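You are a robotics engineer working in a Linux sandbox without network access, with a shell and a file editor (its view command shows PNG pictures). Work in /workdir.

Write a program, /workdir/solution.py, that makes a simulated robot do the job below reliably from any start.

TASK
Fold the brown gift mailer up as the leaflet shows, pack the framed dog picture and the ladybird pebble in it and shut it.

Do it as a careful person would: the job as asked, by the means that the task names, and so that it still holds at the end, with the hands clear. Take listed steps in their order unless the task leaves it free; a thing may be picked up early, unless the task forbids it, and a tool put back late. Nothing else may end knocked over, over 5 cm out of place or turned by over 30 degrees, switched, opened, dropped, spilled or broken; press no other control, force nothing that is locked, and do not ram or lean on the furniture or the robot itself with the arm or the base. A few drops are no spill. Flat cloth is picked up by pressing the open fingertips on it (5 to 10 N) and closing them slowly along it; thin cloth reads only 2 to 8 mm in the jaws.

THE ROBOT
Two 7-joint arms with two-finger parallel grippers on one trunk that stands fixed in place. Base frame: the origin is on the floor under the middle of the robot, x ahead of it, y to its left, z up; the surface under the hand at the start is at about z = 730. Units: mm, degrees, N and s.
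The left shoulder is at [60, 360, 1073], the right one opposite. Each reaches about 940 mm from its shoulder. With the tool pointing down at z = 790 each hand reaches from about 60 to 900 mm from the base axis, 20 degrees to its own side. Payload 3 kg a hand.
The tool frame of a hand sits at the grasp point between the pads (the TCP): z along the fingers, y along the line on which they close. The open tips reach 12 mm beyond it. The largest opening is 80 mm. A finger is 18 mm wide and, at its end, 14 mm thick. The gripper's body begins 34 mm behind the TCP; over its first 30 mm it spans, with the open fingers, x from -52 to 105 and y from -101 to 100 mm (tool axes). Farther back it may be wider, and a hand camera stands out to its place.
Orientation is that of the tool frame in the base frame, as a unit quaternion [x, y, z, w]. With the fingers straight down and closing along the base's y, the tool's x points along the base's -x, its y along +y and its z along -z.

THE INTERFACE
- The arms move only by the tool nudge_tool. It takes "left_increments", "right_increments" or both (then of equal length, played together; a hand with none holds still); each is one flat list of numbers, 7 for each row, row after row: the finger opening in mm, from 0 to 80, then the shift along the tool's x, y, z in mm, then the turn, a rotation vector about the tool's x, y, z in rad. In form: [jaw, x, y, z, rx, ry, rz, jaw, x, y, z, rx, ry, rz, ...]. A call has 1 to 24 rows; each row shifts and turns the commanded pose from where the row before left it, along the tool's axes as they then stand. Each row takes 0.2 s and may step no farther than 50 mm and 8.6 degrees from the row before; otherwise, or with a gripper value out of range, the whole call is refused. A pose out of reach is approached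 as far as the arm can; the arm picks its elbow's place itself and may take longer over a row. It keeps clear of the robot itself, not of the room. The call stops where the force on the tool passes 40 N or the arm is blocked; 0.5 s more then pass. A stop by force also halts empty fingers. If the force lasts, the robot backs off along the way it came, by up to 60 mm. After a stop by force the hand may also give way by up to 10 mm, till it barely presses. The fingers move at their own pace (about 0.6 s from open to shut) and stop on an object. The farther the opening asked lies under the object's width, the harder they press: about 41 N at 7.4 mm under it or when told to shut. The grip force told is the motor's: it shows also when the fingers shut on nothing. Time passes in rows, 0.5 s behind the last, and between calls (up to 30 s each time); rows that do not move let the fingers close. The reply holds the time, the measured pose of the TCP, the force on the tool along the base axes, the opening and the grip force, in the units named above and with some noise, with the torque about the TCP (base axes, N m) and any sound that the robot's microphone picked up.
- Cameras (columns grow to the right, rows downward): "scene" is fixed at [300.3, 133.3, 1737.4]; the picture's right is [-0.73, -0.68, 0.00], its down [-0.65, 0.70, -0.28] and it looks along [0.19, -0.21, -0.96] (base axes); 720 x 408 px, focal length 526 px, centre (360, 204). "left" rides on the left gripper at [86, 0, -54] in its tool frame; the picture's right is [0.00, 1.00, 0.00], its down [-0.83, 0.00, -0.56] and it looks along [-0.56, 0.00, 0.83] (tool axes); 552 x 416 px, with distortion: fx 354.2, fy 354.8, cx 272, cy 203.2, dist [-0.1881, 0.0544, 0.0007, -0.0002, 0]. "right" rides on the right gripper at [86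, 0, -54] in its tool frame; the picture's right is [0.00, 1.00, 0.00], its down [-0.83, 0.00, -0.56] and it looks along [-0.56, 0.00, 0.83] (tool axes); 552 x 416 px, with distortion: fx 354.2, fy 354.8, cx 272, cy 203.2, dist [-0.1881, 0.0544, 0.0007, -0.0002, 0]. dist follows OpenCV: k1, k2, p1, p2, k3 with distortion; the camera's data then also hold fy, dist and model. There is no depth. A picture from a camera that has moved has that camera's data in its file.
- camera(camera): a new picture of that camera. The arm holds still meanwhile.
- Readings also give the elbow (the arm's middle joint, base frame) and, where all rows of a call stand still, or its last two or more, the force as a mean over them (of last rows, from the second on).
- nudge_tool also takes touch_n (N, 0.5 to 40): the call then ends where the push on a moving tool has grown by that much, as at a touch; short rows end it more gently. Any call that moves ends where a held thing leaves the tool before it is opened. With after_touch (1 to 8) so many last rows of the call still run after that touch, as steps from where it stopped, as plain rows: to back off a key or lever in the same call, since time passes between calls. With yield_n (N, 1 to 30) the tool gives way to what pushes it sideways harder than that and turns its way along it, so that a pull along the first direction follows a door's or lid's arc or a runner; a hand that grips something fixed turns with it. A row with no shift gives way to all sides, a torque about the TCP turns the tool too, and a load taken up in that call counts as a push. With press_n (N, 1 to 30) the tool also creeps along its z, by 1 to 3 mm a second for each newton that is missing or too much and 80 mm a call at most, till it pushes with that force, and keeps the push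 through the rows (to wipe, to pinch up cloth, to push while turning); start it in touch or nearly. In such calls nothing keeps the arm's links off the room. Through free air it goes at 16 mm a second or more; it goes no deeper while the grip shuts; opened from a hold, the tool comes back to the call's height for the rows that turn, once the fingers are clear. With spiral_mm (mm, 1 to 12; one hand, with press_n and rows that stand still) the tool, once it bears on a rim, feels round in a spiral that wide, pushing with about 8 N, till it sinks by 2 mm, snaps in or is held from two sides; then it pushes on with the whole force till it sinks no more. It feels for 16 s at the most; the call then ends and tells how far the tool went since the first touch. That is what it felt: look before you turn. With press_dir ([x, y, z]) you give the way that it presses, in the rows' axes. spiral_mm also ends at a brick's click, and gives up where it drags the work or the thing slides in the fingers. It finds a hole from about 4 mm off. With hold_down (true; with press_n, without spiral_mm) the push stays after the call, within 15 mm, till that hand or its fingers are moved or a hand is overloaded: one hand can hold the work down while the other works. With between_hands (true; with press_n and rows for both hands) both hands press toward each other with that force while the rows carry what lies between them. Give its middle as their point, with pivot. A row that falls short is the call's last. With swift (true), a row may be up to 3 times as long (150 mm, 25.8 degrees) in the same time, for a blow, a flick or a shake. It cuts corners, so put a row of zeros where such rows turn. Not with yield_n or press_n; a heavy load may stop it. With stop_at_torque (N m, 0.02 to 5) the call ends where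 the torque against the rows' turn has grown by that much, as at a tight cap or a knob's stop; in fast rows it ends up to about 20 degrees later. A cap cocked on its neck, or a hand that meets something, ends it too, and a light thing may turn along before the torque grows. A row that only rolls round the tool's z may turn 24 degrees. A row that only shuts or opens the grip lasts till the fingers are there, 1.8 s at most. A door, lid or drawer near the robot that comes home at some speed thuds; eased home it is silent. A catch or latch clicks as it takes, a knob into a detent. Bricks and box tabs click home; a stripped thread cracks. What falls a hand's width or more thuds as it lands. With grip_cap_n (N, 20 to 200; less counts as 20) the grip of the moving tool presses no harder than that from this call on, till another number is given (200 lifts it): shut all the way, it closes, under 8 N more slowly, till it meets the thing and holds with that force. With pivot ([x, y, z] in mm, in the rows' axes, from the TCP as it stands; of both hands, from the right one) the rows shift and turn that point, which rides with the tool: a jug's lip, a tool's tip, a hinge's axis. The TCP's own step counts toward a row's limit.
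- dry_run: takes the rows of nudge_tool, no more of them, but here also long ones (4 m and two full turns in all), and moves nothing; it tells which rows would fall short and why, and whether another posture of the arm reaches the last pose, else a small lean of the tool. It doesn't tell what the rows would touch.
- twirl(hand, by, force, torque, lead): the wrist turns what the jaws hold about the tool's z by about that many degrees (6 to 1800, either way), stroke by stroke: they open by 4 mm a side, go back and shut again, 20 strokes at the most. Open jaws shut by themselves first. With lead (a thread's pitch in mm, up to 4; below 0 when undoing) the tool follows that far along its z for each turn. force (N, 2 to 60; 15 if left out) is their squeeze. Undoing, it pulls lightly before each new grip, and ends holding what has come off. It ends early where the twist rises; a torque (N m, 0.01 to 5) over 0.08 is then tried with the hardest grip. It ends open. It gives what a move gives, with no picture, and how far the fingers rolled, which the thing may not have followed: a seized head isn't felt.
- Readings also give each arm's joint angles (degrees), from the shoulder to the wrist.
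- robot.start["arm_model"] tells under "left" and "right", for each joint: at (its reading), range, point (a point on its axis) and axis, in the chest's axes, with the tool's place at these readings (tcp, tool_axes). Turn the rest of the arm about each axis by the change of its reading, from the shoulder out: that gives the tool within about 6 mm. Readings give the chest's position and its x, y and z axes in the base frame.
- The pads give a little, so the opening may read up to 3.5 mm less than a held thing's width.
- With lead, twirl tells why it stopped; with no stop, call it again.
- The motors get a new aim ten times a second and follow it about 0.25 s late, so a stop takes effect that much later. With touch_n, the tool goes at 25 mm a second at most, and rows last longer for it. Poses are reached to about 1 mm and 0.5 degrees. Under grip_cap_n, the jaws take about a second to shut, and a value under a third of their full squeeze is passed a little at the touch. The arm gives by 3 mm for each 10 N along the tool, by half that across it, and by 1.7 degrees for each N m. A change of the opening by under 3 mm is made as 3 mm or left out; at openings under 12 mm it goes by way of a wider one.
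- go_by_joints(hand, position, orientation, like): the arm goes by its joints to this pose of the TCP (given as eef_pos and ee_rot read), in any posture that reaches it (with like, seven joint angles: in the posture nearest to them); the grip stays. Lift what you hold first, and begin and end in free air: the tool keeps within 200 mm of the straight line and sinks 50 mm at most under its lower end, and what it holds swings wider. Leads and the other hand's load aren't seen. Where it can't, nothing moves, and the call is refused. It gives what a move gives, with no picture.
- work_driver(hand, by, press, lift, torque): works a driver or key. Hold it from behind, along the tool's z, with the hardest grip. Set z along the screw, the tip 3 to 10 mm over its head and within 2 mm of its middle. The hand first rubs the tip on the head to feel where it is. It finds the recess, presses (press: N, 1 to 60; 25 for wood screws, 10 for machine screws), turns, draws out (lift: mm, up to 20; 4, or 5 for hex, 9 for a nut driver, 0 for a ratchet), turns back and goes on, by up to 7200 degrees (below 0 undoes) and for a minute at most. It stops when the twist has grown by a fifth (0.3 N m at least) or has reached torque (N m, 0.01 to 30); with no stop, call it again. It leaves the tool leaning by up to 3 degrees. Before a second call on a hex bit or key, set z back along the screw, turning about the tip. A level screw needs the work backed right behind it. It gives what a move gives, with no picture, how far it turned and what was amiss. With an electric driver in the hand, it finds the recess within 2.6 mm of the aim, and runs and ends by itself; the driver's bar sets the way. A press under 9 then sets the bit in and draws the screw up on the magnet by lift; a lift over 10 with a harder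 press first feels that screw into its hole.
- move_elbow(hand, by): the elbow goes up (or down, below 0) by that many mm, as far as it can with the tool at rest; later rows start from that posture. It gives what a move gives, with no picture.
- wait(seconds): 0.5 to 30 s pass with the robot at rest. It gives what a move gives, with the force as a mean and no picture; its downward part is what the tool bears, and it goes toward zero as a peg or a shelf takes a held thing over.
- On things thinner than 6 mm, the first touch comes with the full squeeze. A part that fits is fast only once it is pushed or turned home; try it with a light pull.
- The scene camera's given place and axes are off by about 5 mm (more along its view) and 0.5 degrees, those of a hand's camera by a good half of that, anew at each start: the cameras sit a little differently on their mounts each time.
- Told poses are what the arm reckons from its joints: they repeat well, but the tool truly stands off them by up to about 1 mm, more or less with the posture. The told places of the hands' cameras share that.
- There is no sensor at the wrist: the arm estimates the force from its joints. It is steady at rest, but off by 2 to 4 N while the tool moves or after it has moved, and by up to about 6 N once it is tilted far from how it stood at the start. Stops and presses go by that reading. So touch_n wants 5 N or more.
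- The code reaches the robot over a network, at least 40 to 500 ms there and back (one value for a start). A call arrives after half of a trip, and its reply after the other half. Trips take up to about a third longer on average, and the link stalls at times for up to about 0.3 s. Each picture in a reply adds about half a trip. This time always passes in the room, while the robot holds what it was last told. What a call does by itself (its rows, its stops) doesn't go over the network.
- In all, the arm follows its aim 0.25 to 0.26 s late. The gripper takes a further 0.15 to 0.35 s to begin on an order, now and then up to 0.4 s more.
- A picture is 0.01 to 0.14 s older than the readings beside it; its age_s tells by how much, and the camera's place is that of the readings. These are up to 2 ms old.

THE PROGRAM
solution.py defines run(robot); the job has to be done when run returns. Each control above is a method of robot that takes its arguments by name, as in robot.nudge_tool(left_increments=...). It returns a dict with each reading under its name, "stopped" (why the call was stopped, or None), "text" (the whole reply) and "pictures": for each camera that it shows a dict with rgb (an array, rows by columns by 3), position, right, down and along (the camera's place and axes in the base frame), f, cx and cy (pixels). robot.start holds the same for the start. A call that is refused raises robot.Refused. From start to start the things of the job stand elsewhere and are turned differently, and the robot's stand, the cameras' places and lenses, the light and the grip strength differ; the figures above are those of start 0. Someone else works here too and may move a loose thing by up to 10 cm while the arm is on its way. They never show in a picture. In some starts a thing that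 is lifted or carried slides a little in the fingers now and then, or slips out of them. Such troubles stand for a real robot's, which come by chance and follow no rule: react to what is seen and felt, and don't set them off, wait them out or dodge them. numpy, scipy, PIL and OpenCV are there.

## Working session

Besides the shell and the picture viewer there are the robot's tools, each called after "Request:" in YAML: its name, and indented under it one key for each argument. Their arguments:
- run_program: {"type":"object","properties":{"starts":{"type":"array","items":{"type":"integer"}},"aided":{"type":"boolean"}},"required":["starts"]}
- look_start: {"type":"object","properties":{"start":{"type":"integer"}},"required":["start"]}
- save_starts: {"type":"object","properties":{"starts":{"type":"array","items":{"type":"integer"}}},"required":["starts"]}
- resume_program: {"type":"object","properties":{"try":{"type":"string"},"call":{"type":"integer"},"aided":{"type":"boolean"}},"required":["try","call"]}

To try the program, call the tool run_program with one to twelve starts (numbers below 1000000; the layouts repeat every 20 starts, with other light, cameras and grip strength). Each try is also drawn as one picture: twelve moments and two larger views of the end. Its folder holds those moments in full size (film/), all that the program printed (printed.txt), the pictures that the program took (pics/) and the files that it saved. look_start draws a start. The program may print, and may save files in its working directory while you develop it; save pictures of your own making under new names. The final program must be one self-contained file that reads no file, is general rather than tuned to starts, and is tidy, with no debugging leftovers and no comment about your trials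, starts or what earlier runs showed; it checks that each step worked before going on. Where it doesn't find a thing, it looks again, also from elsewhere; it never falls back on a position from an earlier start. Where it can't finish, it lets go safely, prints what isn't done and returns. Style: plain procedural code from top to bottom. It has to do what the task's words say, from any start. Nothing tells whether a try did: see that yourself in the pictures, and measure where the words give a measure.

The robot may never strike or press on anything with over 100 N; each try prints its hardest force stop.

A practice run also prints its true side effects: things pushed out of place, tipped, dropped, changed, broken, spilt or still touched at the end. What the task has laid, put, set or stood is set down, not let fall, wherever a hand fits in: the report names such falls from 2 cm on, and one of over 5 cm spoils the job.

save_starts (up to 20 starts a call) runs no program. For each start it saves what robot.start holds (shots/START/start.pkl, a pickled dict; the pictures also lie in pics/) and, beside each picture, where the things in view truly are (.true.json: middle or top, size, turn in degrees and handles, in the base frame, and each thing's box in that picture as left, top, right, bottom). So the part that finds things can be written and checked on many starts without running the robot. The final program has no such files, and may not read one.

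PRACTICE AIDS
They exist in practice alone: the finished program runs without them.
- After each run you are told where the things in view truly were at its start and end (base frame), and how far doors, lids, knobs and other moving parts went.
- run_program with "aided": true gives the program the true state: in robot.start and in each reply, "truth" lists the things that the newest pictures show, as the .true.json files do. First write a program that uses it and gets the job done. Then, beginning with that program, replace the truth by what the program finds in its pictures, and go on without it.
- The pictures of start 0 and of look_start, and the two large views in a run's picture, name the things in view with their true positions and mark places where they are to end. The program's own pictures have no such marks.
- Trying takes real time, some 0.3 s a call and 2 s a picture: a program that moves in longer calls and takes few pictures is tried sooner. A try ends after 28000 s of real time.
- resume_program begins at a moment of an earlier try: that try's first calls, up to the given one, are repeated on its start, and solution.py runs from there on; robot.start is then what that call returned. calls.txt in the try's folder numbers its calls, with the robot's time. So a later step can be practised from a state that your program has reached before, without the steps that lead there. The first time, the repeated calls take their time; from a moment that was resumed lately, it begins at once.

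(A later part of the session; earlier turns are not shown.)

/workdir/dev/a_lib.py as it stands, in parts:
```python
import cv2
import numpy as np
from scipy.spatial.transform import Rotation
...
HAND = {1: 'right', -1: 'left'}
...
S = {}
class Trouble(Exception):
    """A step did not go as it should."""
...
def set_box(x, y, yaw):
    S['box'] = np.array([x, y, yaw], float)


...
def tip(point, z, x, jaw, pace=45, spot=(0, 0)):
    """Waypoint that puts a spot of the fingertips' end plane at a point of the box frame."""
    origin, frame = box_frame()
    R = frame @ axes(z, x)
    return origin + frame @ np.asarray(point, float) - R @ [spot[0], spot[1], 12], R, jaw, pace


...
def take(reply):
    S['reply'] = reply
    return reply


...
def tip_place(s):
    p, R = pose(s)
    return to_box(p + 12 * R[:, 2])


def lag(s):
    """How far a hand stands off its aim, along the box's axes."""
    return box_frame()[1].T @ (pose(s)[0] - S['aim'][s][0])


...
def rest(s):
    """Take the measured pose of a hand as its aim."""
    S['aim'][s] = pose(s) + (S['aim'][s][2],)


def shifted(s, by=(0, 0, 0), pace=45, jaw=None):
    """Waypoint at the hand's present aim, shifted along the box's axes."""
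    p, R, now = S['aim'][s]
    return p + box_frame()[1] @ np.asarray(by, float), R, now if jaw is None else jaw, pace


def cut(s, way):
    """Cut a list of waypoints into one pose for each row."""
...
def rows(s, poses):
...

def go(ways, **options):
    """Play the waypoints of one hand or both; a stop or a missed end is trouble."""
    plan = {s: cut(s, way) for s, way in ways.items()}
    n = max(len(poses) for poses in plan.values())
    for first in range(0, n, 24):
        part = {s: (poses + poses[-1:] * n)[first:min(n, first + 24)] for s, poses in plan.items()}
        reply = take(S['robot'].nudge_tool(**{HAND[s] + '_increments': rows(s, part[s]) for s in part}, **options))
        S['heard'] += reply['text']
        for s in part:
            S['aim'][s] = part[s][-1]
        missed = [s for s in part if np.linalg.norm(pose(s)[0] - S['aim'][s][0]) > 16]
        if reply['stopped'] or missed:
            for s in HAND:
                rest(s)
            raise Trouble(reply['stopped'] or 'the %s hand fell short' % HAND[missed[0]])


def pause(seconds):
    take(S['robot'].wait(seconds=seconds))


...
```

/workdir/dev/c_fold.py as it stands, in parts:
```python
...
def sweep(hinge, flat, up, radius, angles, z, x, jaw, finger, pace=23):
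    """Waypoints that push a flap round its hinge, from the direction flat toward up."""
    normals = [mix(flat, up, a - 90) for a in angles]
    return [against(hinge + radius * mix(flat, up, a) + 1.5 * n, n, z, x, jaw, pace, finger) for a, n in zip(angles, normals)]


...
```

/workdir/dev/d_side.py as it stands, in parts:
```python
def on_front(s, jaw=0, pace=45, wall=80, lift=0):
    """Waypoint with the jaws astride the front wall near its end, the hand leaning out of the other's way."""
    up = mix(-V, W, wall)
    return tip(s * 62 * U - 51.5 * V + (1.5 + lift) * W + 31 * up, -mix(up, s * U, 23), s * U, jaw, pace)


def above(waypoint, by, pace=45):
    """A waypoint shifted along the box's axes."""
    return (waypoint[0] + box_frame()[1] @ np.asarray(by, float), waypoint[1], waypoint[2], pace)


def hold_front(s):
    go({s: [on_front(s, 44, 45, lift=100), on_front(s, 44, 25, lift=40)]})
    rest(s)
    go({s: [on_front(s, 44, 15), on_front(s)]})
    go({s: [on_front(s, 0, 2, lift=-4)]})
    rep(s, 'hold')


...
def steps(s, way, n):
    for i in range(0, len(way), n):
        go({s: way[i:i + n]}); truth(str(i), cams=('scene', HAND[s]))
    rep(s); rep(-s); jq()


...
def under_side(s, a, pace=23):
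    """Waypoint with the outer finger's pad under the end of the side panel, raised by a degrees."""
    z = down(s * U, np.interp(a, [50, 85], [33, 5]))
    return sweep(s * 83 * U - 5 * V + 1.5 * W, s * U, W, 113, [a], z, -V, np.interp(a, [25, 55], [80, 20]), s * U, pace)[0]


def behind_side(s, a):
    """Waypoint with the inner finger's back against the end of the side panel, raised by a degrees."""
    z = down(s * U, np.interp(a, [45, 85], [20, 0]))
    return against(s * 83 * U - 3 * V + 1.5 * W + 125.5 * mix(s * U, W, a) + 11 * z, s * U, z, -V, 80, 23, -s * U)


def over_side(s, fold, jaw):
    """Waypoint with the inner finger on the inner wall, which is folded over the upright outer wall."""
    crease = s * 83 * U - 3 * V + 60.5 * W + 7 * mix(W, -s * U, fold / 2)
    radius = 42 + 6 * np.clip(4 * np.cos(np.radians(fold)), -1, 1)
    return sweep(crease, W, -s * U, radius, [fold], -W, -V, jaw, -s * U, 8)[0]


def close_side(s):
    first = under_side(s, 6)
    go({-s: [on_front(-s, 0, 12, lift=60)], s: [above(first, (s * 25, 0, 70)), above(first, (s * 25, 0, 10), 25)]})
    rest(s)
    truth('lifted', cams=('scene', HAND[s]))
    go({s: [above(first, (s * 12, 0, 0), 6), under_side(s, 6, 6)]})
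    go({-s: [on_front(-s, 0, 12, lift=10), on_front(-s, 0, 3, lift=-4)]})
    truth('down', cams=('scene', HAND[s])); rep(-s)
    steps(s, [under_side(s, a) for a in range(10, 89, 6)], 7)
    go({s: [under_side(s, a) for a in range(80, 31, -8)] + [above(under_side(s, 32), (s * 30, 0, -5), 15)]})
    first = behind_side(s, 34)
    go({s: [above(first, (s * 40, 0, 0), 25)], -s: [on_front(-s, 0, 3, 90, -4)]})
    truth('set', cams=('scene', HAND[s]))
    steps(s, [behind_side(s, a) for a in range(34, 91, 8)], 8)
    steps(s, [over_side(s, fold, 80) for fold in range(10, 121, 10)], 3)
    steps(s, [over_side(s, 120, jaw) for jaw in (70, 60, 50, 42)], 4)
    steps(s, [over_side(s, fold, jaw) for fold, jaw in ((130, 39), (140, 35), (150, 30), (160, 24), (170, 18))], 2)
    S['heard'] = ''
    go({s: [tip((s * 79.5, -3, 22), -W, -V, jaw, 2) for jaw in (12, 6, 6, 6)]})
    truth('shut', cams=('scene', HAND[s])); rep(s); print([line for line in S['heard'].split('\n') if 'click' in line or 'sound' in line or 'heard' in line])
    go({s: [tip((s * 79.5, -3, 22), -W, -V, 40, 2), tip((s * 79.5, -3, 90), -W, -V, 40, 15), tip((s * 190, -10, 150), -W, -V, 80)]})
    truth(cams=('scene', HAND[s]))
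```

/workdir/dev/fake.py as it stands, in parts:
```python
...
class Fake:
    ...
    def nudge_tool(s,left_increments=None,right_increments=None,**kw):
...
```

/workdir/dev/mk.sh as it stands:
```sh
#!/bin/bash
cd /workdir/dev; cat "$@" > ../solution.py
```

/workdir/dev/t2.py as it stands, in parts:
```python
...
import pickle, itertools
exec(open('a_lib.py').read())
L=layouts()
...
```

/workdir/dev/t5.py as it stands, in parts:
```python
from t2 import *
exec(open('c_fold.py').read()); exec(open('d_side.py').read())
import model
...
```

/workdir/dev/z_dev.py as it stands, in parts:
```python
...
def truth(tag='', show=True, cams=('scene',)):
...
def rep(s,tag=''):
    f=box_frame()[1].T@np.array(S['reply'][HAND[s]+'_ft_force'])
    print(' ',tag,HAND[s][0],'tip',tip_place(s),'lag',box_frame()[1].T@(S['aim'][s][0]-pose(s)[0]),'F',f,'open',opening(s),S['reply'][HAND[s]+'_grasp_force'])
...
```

Request:
resume_program:
  try: "031_start13"
  call: 85
  aided: true

```text
start 13: the program ran to its end; ended at 194 s after 47 calls; force stops 0; side effects: gift box front is still touched; picture: runs/033_start13/film.png
truly, at the start (base frame, mm): brown gift mailer middle [452.0, -41.0, 731.0], turned -94.0 degrees; framed dog picture middle [523.0, -290.0, 738.0], turned -141.0 degrees; brown gift mailer inside top [456.0, -41.0, 733.0], turned -94.0 degrees; ladybird pebble middle [536.0, 242.0, 740.0], turned -96.0 degrees; brown gift mailer right inner wall middle [438.0, -218.0, 731.0], turned to -0.0 degrees (shut 90.0, open 0.0); brown gift mailer left lid wing middle [619.0, 40.0, 731.0], turned to 0.0 degrees (shut 90.0, open 0.0); brown gift mailer right wall top middle [441.0, -187.0, 731.0], turned to -0.0 degrees (shut 90.0, open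 0.0); brown gift mailer left back ear middle [539.0, 55.0, 731.0], turned to 0.0 degrees (shut 90.0, open 0.0); brown gift mailer right outer wall middle [443.0, -154.0, 731.0], turned to -0.0 degrees (shut 90.0, open 0.0); brown gift mailer right back ear middle [523.0, -149.0, 731.0], turned to 0.0 degrees (shut 90.0, open 0.0); brown gift mailer left inner wall middle [465.0, 136.0, 731.0], turned to -0.0 degrees (shut 90.0, open 0.0); brown gift mailer left wall top middle [463.0, 104.0, 731.0], turned to -0.0 degrees (shut 90.0, open 0.0); brown gift mailer left outer wall middle [460.0, 72.0, 731.0], turned to -0.0 degrees (shut 90.0, open 0.0); brown gift mailer right lid wing middle [605.0, -146.0, 731.0], turned to 0.0 degrees (shut 90.0, open 0.0); brown gift mailer right front ear middle [365.0, -137.0, 731.0], turned to -0.0 degrees (shut 90.0, open 0.0); mailer leaflet middle [871.0, 3.0, 863.0], turned -89.0 degrees
truly, at the end (base frame, mm): brown gift mailer middle [408.0, 0.0, 732.0], turned -90.0 degrees; framed dog picture middle [523.0, -290.0, 738.0], turned -141.0 degrees; brown gift mailer inside top [412.0, 0.0, 733.0], turned -90.0 degrees; ladybird pebble middle [536.0, 242.0, 740.0], turned -96.0 degrees; brown gift mailer left front ear middle [351.0, 102.0, 759.0], turned to 0.0 degrees (shut 90.0, open 0.0); brown gift mailer front wall middle [351.0, 0.0, 760.0], turned to 79.4 degrees (shut 90.0, open 0.0); brown gift mailer left outer wall middle [408.0, 113.0, 732.0], turned to 0.2 degrees (shut 90.0, open 0.0); brown gift mailer left wall top middle [407.0, 146.0, 732.0], turned to -0.5 degrees (shut 90.0, open 0.0); brown gift mailer left back ear middle [471.0, 102.0, 757.0], turned to -1.0 degrees (shut 90.0, open 0.0); brown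 gift mailer back wall middle [471.0, 0.0, 759.0], turned to 66.4 degrees (shut 90.0, open 0.0); brown gift mailer left inner wall middle [407.0, 178.0, 732.0], turned to 0.6 degrees (shut 90.0, open 0.0); brown gift mailer right front ear middle [374.0, -79.0, 763.0], turned to 92.4 degrees (shut 90.0, open 0.0); brown gift mailer right lid wing middle [500.0, -94.0, 833.0], turned to 0.1 degrees (shut 90.0, open 0.0); brown gift mailer right inner wall middle [408.0, -178.0, 732.0], turned to -0.1 degrees (shut 90.0, open 0.0); brown gift mailer right wall top middle [408.0, -146.0, 732.0], turned to 0.0 degrees (shut 90.0, open 0.0); brown gift mailer left lid wing middle [500.0, 93.0, 833.0], turned to 0.0 degrees (shut 90.0, open 0.0)
truly, parts that move: brown gift mailer right inner wall turns from 90 (shut) to 0 (open) degrees: -0 at the start, -0.1 to -0 on the way, -0.1 at the end; brown gift mailer left lid wing turns from 90 (shut) to 0 (open) degrees: 0 at the start, 0 to 0 on the way, 0 at the end; brown gift mailer right wall top turns from 90 (shut) to 0 (open) degrees: -0 at the start, -0 to -0 on the way, 0 at the end; brown gift mailer left back ear turns from 90 (shut) to 0 (open) degrees: 0 at the start, -1.1 to 0 on the way, -1 at the end; brown gift mailer right outer wall turns from 90 (shut) to 0 (open) degrees: -0 at the start, -0 to 0.1 on the way, 0.1 at the end; brown gift mailer right back ear turns from 90 (shut) to 0 (open) degrees: 0 at the start, -1.1 to 161.6 on the way, 92.1 at the end; brown gift mailer left inner wall turns from 90 (shut) to 0 (open) degrees: -0 at the start, -0 to 0.7 on the way, 0.6 at the end; brown gift mailer left wall top turns from 90 (shut) to 0 (open) degrees: -0 at the start, -0.5 to -0 on the way, -0.5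 at the end
  0 T ([409.0, 0.0, 732.0], -89.0, 0) back=71 front=79 lid=4 Rbackear=161 Rfrontear=92
  p T ([409.0, 0.0, 732.0], -89.0, 0) back=69 front=79 lid=4 Rbackear=160 Rfrontear=92
  p T ([408.0, 0.0, 732.0], -89.0, 0) back=68 front=79 lid=4 Rbackear=159 Rfrontear=92
  p T ([408.0, 0.0, 732.0], -89.0, 0) back=67 front=80 lid=4 Rbackear=158 Rfrontear=92
  (0, -6, 0) T ([408.0, 0.0, 732.0], -89.0, 0) back=67 front=80 Rbackear=152 Rfrontear=92
  (0, -6, 0) T ([408.0, 0.0, 732.0], -90.0, 0) back=67 front=80 Rbackear=146 Rfrontear=92
  (0, -6, 0) T ([408.0, 0.0, 732.0], -90.0, 0) back=67 front=80 Rbackear=140 Rfrontear=92
  (0, -6, 0) T ([408.0, 0.0, 731.0], -90.0, 0) back=66 front=80 Rbackear=130 Rfrontear=92
  (0, -6, 0) T ([408.0, 0.0, 732.0], -90.0, 0) back=66 front=80 Rbackear=119 Rfrontear=92
  (0, 0, 12) T ([408.0, 0.0, 732.0], -90.0, 0) back=66 front=80 Rbackear=92 Rfrontear=92
  (0, 0, 12) T ([408.0, 0.0, 732.0], -90.0, 0) back=66 front=80 Rbackear=92 Rfrontear=92
  (0, 0, 12) T ([408.0, 0.0, 731.0], -90.0, 0) back=66 front=80 Rbackear=92 Rfrontear=92
  (0, 0, 12) T ([408.0, 0.0, 731.0], -90.0, 0) back=66 front=80 Rbackear=92 Rfrontear=92
  p T ([408.0, 0.0, 731.0], -90.0, 0) back=66 front=80 Rbackear=92 Rfrontear=92
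  away T ([408.0, 0.0, 732.0], -90.0, 0) back=66 front=80 Rfrontear=92
  p T ([408.0, 0.0, 732.0], -90.0, 0) back=66 front=79 Rfrontear=92
```

```bash
cd /workdir/dev; python3 - <<'EOF'
s=open('a_lib.py').read()
old=s[s.index('def go(ways'):s.index('def pause(')]
new='''def go(ways, carrying=False, **options):
    """Play the waypoints of one hand or both; a stop or a missed end is trouble."""
    plan = {s: cut(s, way) for s, way in ways.items()}
    n = max(len(poses) for poses in plan.values())
    plan = {s: (poses + poses[-1:] * n)[:n] for s, poses in plan.items()}
    for first in range(0, n, 24):
        part = {s: poses[first:first + 24] for s, poses in plan.items()}
        reply = take(S['robot'].nudge_tool(**{HAND[s] + '_increments': rows(s, part[s]) for s in part}, **options))
        S['heard'] += reply['text']
        S['aim'].update({s: part[s][-1] for s in part})
        stop = reply['stopped']
        if stop or any(np.linalg.norm(lag(s)) > 16 for s in part):
            aims = dict(S['aim'])
            for s in HAND:
                rest(s)
            if carrying or 'left the tool' not in str(stop):
                raise Trouble(stop or 'a hand fell short')
            row = re.search(r'row (\\d+)', stop)
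            done = min(first + (int(row.group(1)) if row else 24), n) - 1
            return go({s: [p + (45,) for p in (plan[s][done:] if s in plan else [aims[s]])] for s in HAND}, **options)


'''
s=s.replace(old,new).replace('import cv2\n','import re\n\nimport cv2\n')
open('a_lib.py','w').write(s)
s=open('d_side.py').read()
old=s[s.index('def close_side(s)'):]
new='''def right_back(s):
    """Push the back wall upright again by the top of the lid."""
    way = sweep(s * 45 * U + 51.5 * V + 1.5 * W, V, W, 174, range(54, 99, 4), -W, -V, 0, U)
    go({s: [shifted(s, (0, 0, 240 - tip_place(s)[2])), tip((s * 90, 170, 240), -W, -V, 0), above(way[0], (0, 15, 20))] + way})
    truth('pushed', cams=('scene', HAND[s]))
    go({s: [way[-4], above(way[-5], (0, 10, 70), 25), tip((s * 260, 20, 240), -W, -V, 80)]})


def close_side(s):
    first = under_side(s, 6)
    go({-s: [on_front(-s, 0, 12, lift=60)], s: [above(first, (s * 25, 0, 70)), above(first, (s * 25, 0, 10), 25)]})
    rest(s)
    go({s: [above(first, (s * 12, 0, 0), 6), under_side(s, 6, 6)]})
    go({-s: [on_front(-s, 0, 12, lift=10), on_front(-s, 0, 3, lift=-4)]})
    truth('down', cams=('scene', HAND[s])); rep(-s)
    steps(s, [under_side(s, a) for a in range(10, 89, 6)], 20)
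    go({s: [under_side(s, a) for a in range(80, 31, -8)] + [above(under_side(s, 32), (s * 30, 0, -5), 15)],
        -s: [on_front(-s, 0, 3, 90, -4)]})
    right_back(s)
    first = behind_side(s, 34)
    go({s: [above(first, (s * 40, 0, 100)), above(first, (s * 40, 0, 0), 25)]})
    truth('set', cams=('scene', HAND[s]))
    steps(s, [behind_side(s, a) for a in range(34, 91, 8)], 8)
    steps(s, [over_side(s, fold, 80) for fold in range(10, 121, 10)], 4)
    steps(s, [over_side(s, 120, jaw) for jaw in (70, 60, 50, 42)], 4)
    steps(s, [over_side(s, fold, jaw) for fold, jaw in ((130, 39), (140, 35), (150, 30), (160, 24))], 2)
    S['heard'] = ''
    for w, jaw in ((22, 24), (17, 24), (14, 24), (14, 16), (14, 10), (12, 10), (12, 5)):
        go({s: [tip((s * 79.5, -3, w), -W, -V, jaw, 2)] * 2})
        truth('%d %d' % (w, jaw), cams=('scene', HAND[s])); rep(s)
        print([line for line in S['heard'].split('\\n') if 'click' in line or 'sound' in line or 'heard' in line]); S['heard'] = ''
    go({s: [tip((s * 79.5, -3, 14), -W, -V, 40, 2), tip((s * 79.5, -3, 90), -W, -V, 40, 15), tip((s * 190, -10, 150), -W, -V, 80)]})
    truth(cams=('scene', HAND[s]))


'''
s=s.replace(old,new).replace("s * U, 23), s * U, jaw, pace)","s * U, 20), s * U, jaw, pace)")
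open('d_side.py','w').write(s)
EOF
cat > r1.py <<'EOF'
def test(robot):
    set_box(408,0,-90)
    go({-1:[shifted(-1,(0,0,4),4),shifted(-1,(0,0,4),4,44),shifted(-1,(0,0,45),20,44)]}); rest(-1)
    hold_front(-1)
    close_side(1)
EOF
./mk.sh a_lib.py c_fold.py d_side.py z_dev.py r1.py; Q="47 25 -6 157 -20 -21 -30 40 10 -12 142 -20 20 40" python3 fake.py 13 408 0 -90
```

```text
  q [ 37  27  -1 158 -24 -27 -32] [ 29   6  10 150   8  21  32]
  q [  5  29  21 152 -49 -11 -18] [ 30   2   3 154   0  23  33]
  q [  5  29  21 152 -49 -11 -18] [ 34  18   4 147  -5  15  42]
  q [  5  29  21 152 -49 -11 -18] [ 36  19   4 145  -5  16  44]
  q [  5  29  21 152 -49 -11 -18] [ 36  22   3 145  -5  13  43]
calls 28 {'left': array([  5.,  29.,  21., 152., -49., -11., -18.]), 'right': array([ 26.,  -8.,   1., 160.,   0.,  28.,  26.])}call 4 ['run:426', 'test:437', 'hold_front:298'] {'left joint': (6, 2, 6)}
call 7 ['run:426', 'test:438', 'close_side:385'] {'left joint': (6, 10, 6)}
call 18 ['run:426', 'test:438', 'close_side:396'] {'hands': (7, 4, 'Lblock-Rbody')}
call 19 ['run:426', 'test:438', 'close_side:397'] {'hands': (6, 1, 'Lblock-Rbody')}
call 20 ['run:426', 'test:438', 'close_side:397'] {'hands': (7, 1, 'Lblock-Rbody')}
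call 21 ['run:426', 'test:438', 'close_side:400'] {'hands': (9, 1, 'Lblock-Rbody')}
```

Request:
resume_program:
  try: "031_start13"
  call: 91
  aided: true

```text
start 13: the program ran to its end; ended at 241 s after 66 calls; force stops 0; side effects: gift box front is still touched; picture: runs/034_start13/film.png
truly, at the start (base frame, mm): brown gift mailer middle [452.0, -41.0, 731.0], turned -94.0 degrees; framed dog picture middle [523.0, -290.0, 738.0], turned -141.0 degrees; brown gift mailer inside top [456.0, -41.0, 733.0], turned -94.0 degrees; ladybird pebble middle [536.0, 242.0, 740.0], turned -96.0 degrees; brown gift mailer right inner wall middle [438.0, -218.0, 731.0], turned to -0.0 degrees (shut 90.0, open 0.0); brown gift mailer left lid wing middle [619.0, 40.0, 731.0], turned to 0.0 degrees (shut 90.0, open 0.0); brown gift mailer right wall top middle [441.0, -187.0, 731.0], turned to -0.0 degrees (shut 90.0, open 0.0); brown gift mailer left back ear middle [539.0, 55.0, 731.0], turned to 0.0 degrees (shut 90.0, open 0.0); brown gift mailer right outer wall middle [443.0, -154.0, 731.0], turned to -0.0 degrees (shut 90.0, open 0.0); brown gift mailer right back ear middle [523.0, -149.0, 731.0], turned to 0.0 degrees (shut 90.0, open 0.0); brown gift mailer left inner wall middle [465.0, 136.0, 731.0], turned to -0.0 degrees (shut 90.0, open 0.0); brown gift mailer left wall top middle [463.0, 104.0, 731.0], turned to -0.0 degrees (shut 90.0, open 0.0); brown gift mailer left outer wall middle [460.0, 72.0, 731.0], turned to -0.0 degrees (shut 90.0, open 0.0); brown gift mailer right lid wing middle [605.0, -146.0, 731.0], turned to 0.0 degrees (shut 90.0, open 0.0); brown gift mailer right front ear middle [365.0, -137.0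, 731.0], turned to -0.0 degrees (shut 90.0, open 0.0); mailer leaflet middle [871.0, 3.0, 863.0], turned -89.0 degrees
truly, at the end (base frame, mm): brown gift mailer middle [410.0, 0.0, 732.0], turned -90.0 degrees; framed dog picture middle [523.0, -290.0, 738.0], turned -141.0 degrees; brown gift mailer inside top [414.0, 0.0, 733.0], turned -90.0 degrees; ladybird pebble middle [536.0, 242.0, 740.0], turned -96.0 degrees; brown gift mailer left front ear middle [358.0, 102.0, 760.0], turned to 0.0 degrees (shut 90.0, open 0.0); brown gift mailer front wall middle [358.0, 0.0, 761.0], turned to 89.4 degrees (shut 90.0, open 0.0); brown gift mailer left outer wall middle [410.0, 113.0, 732.0], turned to 0.8 degrees (shut 90.0, open 0.0); brown gift mailer left back ear middle [466.0, 103.0, 759.0], turned to -1.0 degrees (shut 90.0, open 0.0); brown gift mailer back wall middle [466.0, 0.0, 761.0], turned to 81.0 degrees (shut 90.0, open 0.0); brown gift mailer left inner wall middle [410.0, 178.0, 733.0], turned to 0.5 degrees (shut 90.0, open 0.0); brown gift mailer right wall top middle [410.0, -119.0, 781.0], turned to 51.5 degrees (shut 90.0, open 0.0); brown gift mailer right lid wing middle [475.0, -93.0, 840.0], turned to 0.1 degrees (shut 90.0, open 0.0); brown gift mailer left lid wing middle [475.0, 94.0, 840.0], turned to -1.1 degrees (shut 90.0, open 0.0); brown gift mailer right inner wall middle [410.0, -91.0, 793.0], turned to 58.7 degrees (shut 90.0, open 0.0); brown gift mailer right front ear middle [381.0, -80.0, 760.0], turned to 89.4 degrees (shut 90.0, open 0.0); brown gift mailer lid middle [475.0, 0.0, 840.0], turned to 4.5 degrees (shut 90.0, open 0.0)
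truly, parts that move: brown gift mailer right inner wall turns from 90 (shut) to 0 (open) degrees: -0 at the start, -0.1 to 100 on the way, 58.7 at the end; brown gift mailer left lid wing turns from 90 (shut) to 0 (open) degrees: 0 at the start, -3.3 to 0 on the way, -1.1 at the end; brown gift mailer right wall top turns from 90 (shut) to 0 (open) degrees: -0 at the start, -0 to 90 on the way, 51.5 at the end; brown gift mailer left back ear turns from 90 (shut) to 0 (open) degrees: 0 at the start, -1.1 to 0 on the way, -1 at the end; brown gift mailer right outer wall turns from 90 (shut) to 0 (open) degrees: -0 at the start, -0 to 90.5 on the way, 89.3 at the end; brown gift mailer right back ear turns from 90 (shut) to 0 (open) degrees: 0 at the start, 0 to 91.2 on the way, 89.3 at the end; brown gift mailer left inner wall turns from 90 (shut) to 0 (open) degrees: -0 at the start, -0 to 0.6 on the way, 0.5 at the end; brown gift mailer left wall top turns from 90 (shut) to 0 (open) degrees: -0 at the start, -0.5 to -0 on the way, -0.5 at the end
1.6  2.3] open 79.8 0.4
   l tip [-61.3 -49.8  32.1] lag [-0.6 -1.6 -3.5] F [ 0.3  0.8 15.1] open 2.8 30.0
  q [  3  28  24 154 -40 -11 -26] [ 62  20 -19 146  24  16  21]
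  0 T ([410.0, 0.0, 731.0], -90.0, 0) back=82 front=90 lid=5 Rbackear=90 Rfrontear=92 Rinner=43 Router=90 Rwalltop=75
   r tip [65.9 -2.1 47.6] lag [ 0.1 -0.9 -0.3] F [-0.8 -0.9  2.2] open 41.8 0.2
   l tip [-61.3 -49.8  32.1] lag [-0.6 -1.6 -3.5] F [ 1.4  2.1 12.5] open 2.8 30.4
  q [  3  28  24 154 -40 -11 -26] [ 63  21 -19 144  24  18  23]
  0 T ([410.0, 0.0, 731.0], -90.0, 0) back=82 front=90 lid=5 Rbackear=89 Rfrontear=92 Rinner=57 Router=89 Rwalltop=81
  2 T ([410.0, 0.0, 731.0], -90.0, 0) back=83 front=90 lid=5 Rbackear=89 Rfrontear=92 Rinner=69 Router=89 Rwalltop=89
   r tip [73.5 -2.4 28.6] lag [ 0.9 -0.6 -0.2] F [-0.4 -1.3  1. ] open 24.1 0.5
   l tip [-61.4 -49.8  32. ] lag [-0.5 -1.6 -3.4] F [ 0.2  1.1 15.1] open 2.8 29.9
  q [  3  28  24 154 -40 -11 -26] [ 60  24 -16 144  26  15  20]
  22 24 T ([410.0, 0.0, 731.0], -90.0, 0) back=83 front=90 lid=5 Rbackear=89 Rfrontear=89 Rinner=74 Router=89 Rwalltop=90
   r tip [76.6 -2.4 23.9] lag [ 2.8 -0.6 -1.9] F [-4.3 -0.1  5.1] open 24.7 2.3
[]
  17 24 T ([410.0, 0.0, 731.0], -90.0, 0) back=83 front=90 lid=4 Rbackear=89 Rfrontear=89 Rinner=74 Router=89 Rwalltop=90
   r tip [76.  -1.7 19.8] lag [ 3.4 -1.3 -2.8] F [-7.6  0.2  9. ] open 25.1 3.3
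[]
  14 24 T ([410.0, 0.0, 731.0], -90.0, 0) back=83 front=90 lid=4 Rbackear=89 Rfrontear=89 Rinner=74 Router=89 Rwalltop=90
   r tip [75.6 -1.8 17.5] lag [ 3.8 -1.2 -3.5] F [-8.1 -0.9  8.4] open 25.2 4.2
[]
  14 16 T ([410.0, -1.0, 731.0], -90.0, 0) back=82 front=90 lid=4 Rbackear=89 Rfrontear=89 Rinner=94 Router=89 Rwalltop=77
   r tip [77.4 -2.1 17.3] lag [ 2.1 -0.9 -3.3] F [-4.8 -1.2  7. ] open 17.0 5.0
[]
  14 10 T ([410.0, -1.0, 731.0], -90.0, 0) back=82 front=89 Rbackear=89 Rfrontear=89 Rinner=100 Router=89 Rwalltop=73
   r tip [78.3 -2.2 17.6] lag [ 1.2 -0.8 -3.6] F [-3.3 -3.1 10.9] open 14.6 25.3
[]
  12 10 T ([410.0, -1.0, 731.0], -90.0, 0) back=82 front=89 Rbackear=89 Rfrontear=89 Rinner=100 Router=89 Rwalltop=73
   r tip [78.3 -2.2 17.6] lag [ 1.2 -0.8 -5.6] F [-1.3 -2.6 16.4] open 14.4 25.8
[]
  12 5 T ([410.0, -1.0, 731.0], -90.0, 0) back=82 front=89 Rbackear=89 Rfrontear=89 Rinner=100 Router=89 Rwalltop=73
   r tip [78.4 -2.2 17.6] lag [ 1.1 -0.8 -5.6] F [-1.3 -2.6 16.4] open 14.4 24.6
[]
   T ([410.0, 0.0, 732.0], -90.0, 0) back=81 front=89 lid=4 Rfrontear=89 Rinner=59 Rwalltop=52
```

```bash
cd /workdir/runs/034_start13; head -22 printed.txt | cut -c1-150; tail -45 calls.txt | grep nudge; python3 -c "
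from PIL import Image
import glob
fs=sorted(glob.glob('pics/*_right.png'))[-9:]
print(fs)
fs=[fs[i] for i in (0,1,3,4,7,8)]
ims=[Image.open(f) for f in fs]
W=Image.new('RGB',(552*3,416*2))
for i,m in enumerate(ims): W.paste(m,(552*(i%3),416*(i//3)))
W.save('/workdir/tmp/m.png')
"
```

```text
  hold l tip [-61.1 -56.3  31.9] lag [-0.9 -0.5 -3.9] F [ 2.  -1.3 11.2] open 2.8 30.0
  down T ([410.0, 0.0, 732.0], -90.0, 0) front=79 Rbackear=91 Rfrontear=92 Rinner=4 Router=8 Rwalltop=4
   l tip [-60.8 -55.4  31.5] lag [-1.2 -1.3 -3.5] F [-0.7  0.3  7.3] open 2.8 30.1
  0 T ([410.0, 0.0, 732.0], -90.0, 0) front=79 lid=4 Rbackear=91 Rfrontear=92 Rinner=5 Router=83 Rwalltop=6
   r tip [ 78.2  -3.7 113.8] lag [ 0.3 -1.3  1.4] F [ 0.4 -1.9 -1.4] open 20.2 0.5
   l tip [-60.4 -55.1  31.5] lag [-1.6 -1.6 -3.5] F [3.2 1.6 7.5] open 2.8 29.6
  q [ 33  26   4 159 -19 -27 -37] [ 51   7 -11 150  14  21  27]
  pushed T ([407.0, -1.0, 733.0], -92.0, 1) back=85 front=89 Llidwing=-3 lid=15 Rbackear=91 Rfrontear=92 tuckflap=7
  set T ([410.0, 0.0, 732.0], -90.0, 0) back=81 front=90 lid=5 Rbackear=91 Rfrontear=92
  0 T ([410.0, 0.0, 732.0], -90.0, 0) back=81 front=90 Rbackear=91 Rfrontear=92 Rinner=4 Router=87 Rwalltop=5
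   r tip [137.   -2.2 115.5] lag [-0.  -0.8  0.5] F [ 1.3 -1.2  0.4] open 79.7 0.1
   l tip [-61.2 -49.8  32.2] lag [-0.7 -1.6 -3.6] F [ 1.8  1.6 12.1] open 2.8 30.2
  q [  3  28  24 154 -39 -11 -26] [ 64   3 -31 154   4  24  31]
  0 T ([410.0, 0.0, 732.0], -90.0, 0) back=81 front=90 lid=5 Rbackear=91 Rfrontear=92 Rinner=13 Router=90 Rwalltop=26
  4 T ([410.0, 0.0, 732.0], -90.0, 0) back=81 front=90 lid=5 Rbackear=91 Rfrontear=92 Rinner=13 Router=90 Rwalltop=64
  8 T ([410.0, 0.0, 731.0], -90.0, 0) back=81 front=90 lid=5 Rbackear=90 Rfrontear=92 Rinner=46 Router=90 Rwalltop=72
   r tip [85.  -2.6 48. ] lag [ 0.  -0.4 -0.7] F [-1.9 -1.6  2.3] open 79.8 0.4
   l tip [-61.3 -49.8  32.1] lag [-0.6 -1.6 -3.5] F [ 0.3  0.8 15.1] open 2.8 30.0
  q [  3  28  24 154 -40 -11 -26] [ 62  20 -19 146  24  16  21]
  0 T ([410.0, 0.0, 731.0], -90.0, 0) back=82 front=90 lid=5 Rbackear=90 Rfrontear=92 Rinner=43 Router=90 Rwalltop=75
   r tip [65.9 -2.1 47.6] lag [ 0.1 -0.9 -0.3] F [-0.8 -0.9  2.2] open 41.8 0.2
   l tip [-61.3 -49.8  32.1] lag [-0.6 -1.6 -3.5] F [ 1.4  2.1 12.5] open 2.8 30.4
113 208.4 s nudge_tool
116 211.1 s nudge_tool
119 213.9 s nudge_tool
122 216.1 s nudge_tool
125 218.1 s nudge_tool
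128 220.2 s nudge_tool
131 222.0 s nudge_tool
134 224.4 s nudge_tool
137 226.4 s nudge_tool
140 228.2 s nudge_tool
143 231.0 s nudge_tool
146 233.5 s nudge_tool
149 235.1 s nudge_tool
152 236.7 s nudge_tool
155 240.1 s nudge_tool
['pics/161_right.png', 'pics/164_right.png', 'pics/167_right.png', 'pics/170_right.png', 'pics/173_right.png', 'pics/176_right.png', 'pics/179_right.png', 'pics/182_right.png', 'pics/185_right.png']
```

View /workdir/tmp/m.png

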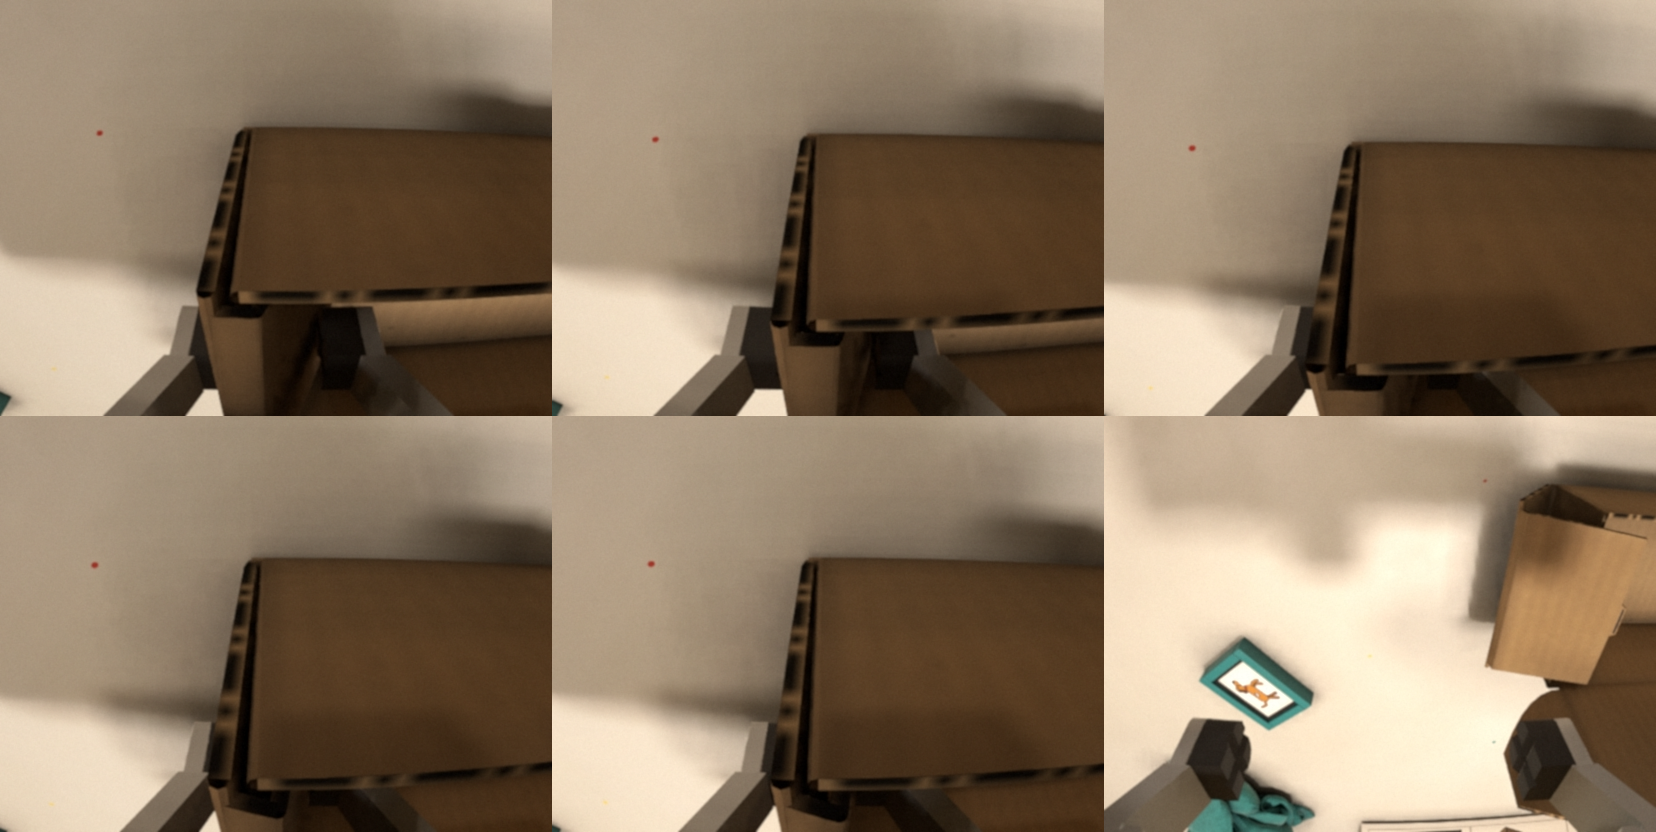

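```bash
cd /workdir/dev; cat >> z_dev.py <<'EOF'

def heard():
    h=[l[:150] for l in S['heard'].split('\n') if any(k in l.lower() for k in ('click','sound','heard','microphone'))]; S['heard']=''
    if h: print('   H',h)
EOF
cat > r1.py <<'EOF'
def test(robot):
    set_box(410,0,-90)
    s=1
    def at(j,w,pace=4): return tip((s*(85-max(j,9)/2),-3,w),-W,-V,j,pace)
    def st(*way):
        go({s:list(way)}); truth(str(way[-1][2]),cams=(HAND[s],)); rep(s); heard()
    st(at(39,35),at(36,25),at(32,21))
    for j,w in ((26,22),(20,23.5),(16,25),(12,26.5),(0,27)): st(at(j,w),at(j,w))
    print(S['reply']['text'][:300]); print(list(S['reply']))
    st(at(12,27),at(12,27))
    st(at(12,16,2))
    st(at(0,18),at(0,18))
    st(at(12,18),at(12,18))
    go({s: [tip((s * 79.5, -3, 20), -W, -V, 40, 2), tip((s * 79.5, -3, 90), -W, -V, 40, 15), tip((s * 190, -10, 150), -W, -V, 80)]})
    truth(cams=('scene', HAND[s]))
EOF
./mk.sh a_lib.py c_fold.py d_side.py z_dev.py r1.py
```

```text
(no output)
```

Request:
resume_program:
  try: "034_start13"
  call: 128
  aided: true

```text
start 13: the program ran to its end; ended at 245 s after 24 calls; force stops 0; side effects: gift box front is still touched; picture: runs/035_start13/film.png
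truly, at the start (base frame, mm): brown gift mailer middle [452.0, -41.0, 731.0], turned -94.0 degrees; framed dog picture middle [523.0, -290.0, 738.0], turned -141.0 degrees; brown gift mailer inside top [456.0, -41.0, 733.0], turned -94.0 degrees; ladybird pebble middle [536.0, 242.0, 740.0], turned -96.0 degrees; brown gift mailer right inner wall middle [438.0, -218.0, 731.0], turned to -0.0 degrees (shut 90.0, open 0.0); brown gift mailer left lid wing middle [619.0, 40.0, 731.0], turned to 0.0 degrees (shut 90.0, open 0.0); brown gift mailer right wall top middle [441.0, -187.0, 731.0], turned to -0.0 degrees (shut 90.0, open 0.0); brown gift mailer left back ear middle [539.0, 55.0, 731.0], turned to 0.0 degrees (shut 90.0, open 0.0); brown gift mailer right outer wall middle [443.0, -154.0, 731.0], turned to -0.0 degrees (shut 90.0, open 0.0); brown gift mailer right back ear middle [523.0, -149.0, 731.0], turned to 0.0 degrees (shut 90.0, open 0.0); brown gift mailer left inner wall middle [465.0, 136.0, 731.0], turned to -0.0 degrees (shut 90.0, open 0.0); brown gift mailer left wall top middle [463.0, 104.0, 731.0], turned to -0.0 degrees (shut 90.0, open 0.0); brown gift mailer left outer wall middle [460.0, 72.0, 731.0], turned to -0.0 degrees (shut 90.0, open 0.0); brown gift mailer right lid wing middle [605.0, -146.0, 731.0], turned to 0.0 degrees (shut 90.0, open 0.0); brown gift mailer right front ear middle [365.0, -137.0, 731.0], turned to -0.0 degrees (shut 90.0, open 0.0); mailer leaflet middle [871.0, 3.0, 863.0], turned -89.0 degrees
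truly, at the end (base frame, mm): brown gift mailer middle [410.0, 1.0, 732.0], turned -90.0 degrees; framed dog picture middle [523.0, -290.0, 738.0], turned -141.0 degrees; brown gift mailer inside top [414.0, 1.0, 733.0], turned -90.0 degrees; ladybird pebble middle [536.0, 242.0, 740.0], turned -96.0 degrees; brown gift mailer left front ear middle [358.0, 103.0, 761.0], turned to 0.0 degrees (shut 90.0, open 0.0); brown gift mailer front wall middle [358.0, 1.0, 762.0], turned to 89.0 degrees (shut 90.0, open 0.0); brown gift mailer left outer wall middle [410.0, 114.0, 732.0], turned to 0.6 degrees (shut 90.0, open 0.0); brown gift mailer left back ear middle [466.0, 103.0, 759.0], turned to -1.0 degrees (shut 90.0, open 0.0); brown gift mailer back wall middle [466.0, 1.0, 761.0], turned to 81.3 degrees (shut 90.0, open 0.0); brown gift mailer left inner wall middle [410.0, 179.0, 733.0], turned to 0.5 degrees (shut 90.0, open 0.0); brown gift mailer right lid wing middle [476.0, -93.0, 840.0], turned to 0.1 degrees (shut 90.0, open 0.0); brown gift mailer left lid wing middle [476.0, 94.0, 840.0], turned to -1.1 degrees (shut 90.0, open 0.0); brown gift mailer right front ear middle [381.0, -79.0, 761.0], turned to 89.5 degrees (shut 90.0, open 0.0); brown gift mailer right wall top middle [411.0, -79.0, 792.0], turned to 69.9 degrees (shut 90.0, open 0.0); brown gift mailer lid middle [476.0, 1.0, 839.0], turned to 3.9 degrees (shut 90.0, open 0.0); brown gift mailer right inner wall middle [411.0, -75.0, 765.0], turned to 107.2 degrees (shut 90.0, open 0.0)
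truly, parts that move: brown gift mailer right inner wall turns from 90 (shut) to 0 (open) degrees: -0 at the start, -0.1 to 110.3 on the way, 107.2 at the end; brown gift mailer left lid wing turns from 90 (shut) to 0 (open) degrees: 0 at the start, -3.3 to 0 on the way, -1.1 at the end; brown gift mailer right wall top turns from 90 (shut) to 0 (open) degrees: -0 at the start, -0 to 88.9 on the way, 69.9 at the end; brown gift mailer left back ear turns from 90 (shut) to 0 (open) degrees: 0 at the start, -1.1 to 0 on the way, -1 at the end; brown gift mailer right outer wall turns from 90 (shut) to 0 (open) degrees: -0 at the start, -0 to 90.5 on the way, 89.8 at the end; brown gift mailer right back ear turns from 90 (shut) to 0 (open) degrees: 0 at the start, 0 to 91.9 on the way, 89.5 at the end; brown gift mailer left inner wall turns from 90 (shut) to 0 (open) degrees: -0 at the start, -0 to 0.6 on the way, 0.5 at the end; brown gift mailer left wall top turns from 90 (shut) to 0 (open) degrees: -0 at the start, -0.5 to -0 on the way, -0.5 at the end
=83 front=90 Rbackear=90 Rfrontear=91 Rinner=71 Router=89 Rwalltop=89
   r tip [72.8 -3.2 21.8] lag [-0.8  0.2  0.2] F [ 0.4 -1.  -1.1] open 24.2 2.2
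  20 T ([410.0, 0.0, 732.0], -90.0, 0) back=83 front=90 Rbackear=89 Rfrontear=89 Rinner=81 Router=89 Rwalltop=85
   r tip [75.2 -3.1 23.2] lag [-0.2  0.1  0.3] F [ 1.  -2.3  0.8] open 19.4 6.3
  16 T ([410.0, 0.0, 732.0], -90.0, 1) back=81 front=87 Rbackear=89 Rfrontear=89 Rinner=97 Router=89 Rwalltop=73
   r tip [77.1 -2.8 25.4] lag [-0.2 -0.2 -0.4] F [-1.7 -0.3 -0.7] open 16.0 0.5
  12 T ([410.0, 0.0, 733.0], -90.0, 1) back=81 front=89 Rbackear=90 Rfrontear=90 Rinner=107 Router=90 Rwalltop=70
   r tip [79.1 -2.8 25.9] lag [-0.2 -0.2  0.6] F [-0.5 -0.1  0. ] open 10.7 2.2
  0 T ([410.0, 0.0, 733.0], -90.0, 1) back=81 front=89 Rbackear=90 Rfrontear=90 Rinner=110 Router=90 Rwalltop=70
   r tip [80.1 -3.3 26.5] lag [0.4 0.3 0.5] F [-4.7  0.3  0.7] open 9.0 29.6
time: 233.3
left_eef_pos: [358.5, 65.0, 773.3]
left_ee_rot: [0.698, 0.694, -0.122, 0.127]
left_ft_force: [1.5, -5.1, 1.4]
left_moment: [0.1, 0.06, -0.39]
left_opening: 2.8
left_grasp_force: 30.0
left_joint angles: [3.1, 28.2, 24.5, 153.7, -39.7, -11.0, -26.5]
left_elbow: [272.8, 314.0, 1315.9]
right
['stopped', 'text', 'time', 'left_eef_pos', 'left_ee_rot', 'left_ft_force', 'left_moment', 'left_opening', 'left_grasp_force', 'left_joint angles', 'left_elbow', 'right_eef_pos', 'right_ee_rot', 'right_ft_force', 'right_moment', 'right_opening', 'right_grasp_force', 'right_joint angles', 'right_elbow', "right joints allow a turn about the tool's z of", 'chest position', 'chest axes', 'truth', 'pictures']
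  12 T ([410.0, 0.0, 732.0], -90.0, 1) back=81 front=89 Rbackear=90 Rfrontear=90 Rinner=107 Router=90 Rwalltop=70
   r tip [79.1 -2.8 27.2] lag [-0.1 -0.2 -0.2] F [-2.2 -0.6 -0.4] open 12.2 0.4
  12 T ([410.0, 0.0, 732.0], -90.0, 0) back=81 front=89 Rbackear=90 Rfrontear=90 Rinner=106 Router=90 Rwalltop=70
   r tip [78.7 -2.6 18.1] lag [ 0.3 -0.3 -2.1] F [-4.4 -4.1  4.9] open 12.4 1.2
  0 T ([410.0, 0.0, 732.0], -90.0, 0) back=81 front=90 Rbackear=90 Rfrontear=90 Rinner=110 Router=90 Rwalltop=70
   r tip [80.2 -3.2 18.5] lag [ 0.3  0.2 -0.5] F [-2.8 -0.7  0.9] open 9.0 30.1
  12 T ([410.0, 1.0, 732.0], -90.0, 0) back=81 front=89 Rbackear=90 Rfrontear=90 Rinner=108 Router=90 Rwalltop=70
   r tip [79.3 -2.7 18.5] lag [-0.3 -0.3 -0.5] F [-0.7 -1.3  0. ] open 12.1 0.2
   T ([410.0, 1.0, 732.0], -90.0, 1) back=81 front=89 lid=4 Rfrontear=90 Rinner=107 Rwalltop=70
```

```bash
cd /workdir/runs/035_start13; head -5 printed.txt | cut -c1-150; grep nudge calls.txt | tail -12 | tr '\n' ';'; python3 -c "
from PIL import Image
import glob
fs=sorted(glob.glob('pics/*_right.png'))[-7:]
print(fs)
fs=[fs[i] for i in (1,3,6)]
ims=[Image.open(f) for f in fs]
W=Image.new('RGB',(552*3,416))
for i,m in enumerate(ims): W.paste(m,(552*(i%3),416*(i//3)))
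W.save('/workdir/tmp/m.png')
"
```

```text
  32 T ([410.0, 0.0, 731.0], -90.0, 0) back=83 front=90 Rbackear=92 Rfrontear=92 Rinner=66 Router=90 Rwalltop=88
   r tip [69.4 -3.2 21.6] lag [-0.4  0.2 -0.6] F [ 1.2 -0.   2. ] open 30.2 1.4
  26 T ([410.0, 0.0, 732.0], -90.0, 0) back=83 front=90 Rbackear=90 Rfrontear=91 Rinner=71 Router=89 Rwalltop=89
   r tip [72.8 -3.2 21.8] lag [-0.8  0.2  0.2] F [ 0.4 -1.  -1.1] open 24.2 2.2
  20 T ([410.0, 0.0, 732.0], -90.0, 0) back=83 front=90 Rbackear=89 Rfrontear=89 Rinner=81 Router=89 Rwalltop=85
129 222.3 s nudge_tool;131 224.2 s nudge_tool;133 226.1 s nudge_tool;135 228.1 s nudge_tool;136 229.5 s nudge_tool;138 231.4 s nudge_tool;140 233.3 s nudge_tool;142 235.1 s nudge_tool;144 237.3 s nudge_tool;146 239.1 s nudge_tool;148 241.0 s nudge_tool;150 243.9 s nudge_tool;['pics/172_right.png', 'pics/174_right.png', 'pics/176_right.png', 'pics/178_right.png', 'pics/181_right.png', 'pics/183_right.png', 'pics/186_right.png']
```

View /workdir/tmp/m.png

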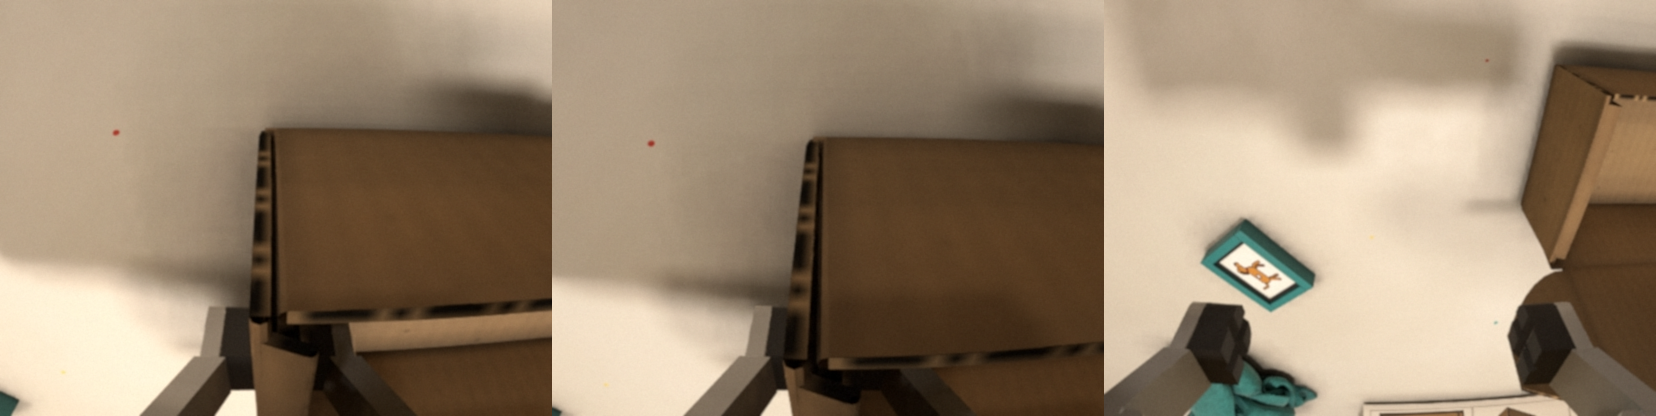

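```bash
cd /workdir/dev; cat > r1.py <<'EOF'
def test(robot):
    set_box(410,0.5,-90)
    s=1
    def at(j,w,pace=4,du=0): return tip((s*(85+du-max(j,9)/2),-3,w),-W,-V,j,pace)
    def st(*way):
        go({s:list(way)}); truth(str(way[-1][2]),cams=(HAND[s],)); rep(s); heard()
        print([k for k in S['reply'] if not k.startswith(('left','right','chest')) and k not in ('stopped','text','time','truth','pictures')])
    for w in (15,12,10): st(at(12,w,2),at(12,w))
    st(at(0,10),at(0,10))
    st(at(12,10),at(12,10))
    go({s: [tip((s * 79.5, -3, 20), -W, -V, 40, 2), tip((s * 79.5, -3, 90), -W, -V, 40, 15), tip((s * 190, -10, 150), -W, -V, 80)]})
    truth(cams=('scene', HAND[s]))
EOF
./mk.sh a_lib.py c_fold.py d_side.py z_dev.py r1.py
```

```text
(no output)
```

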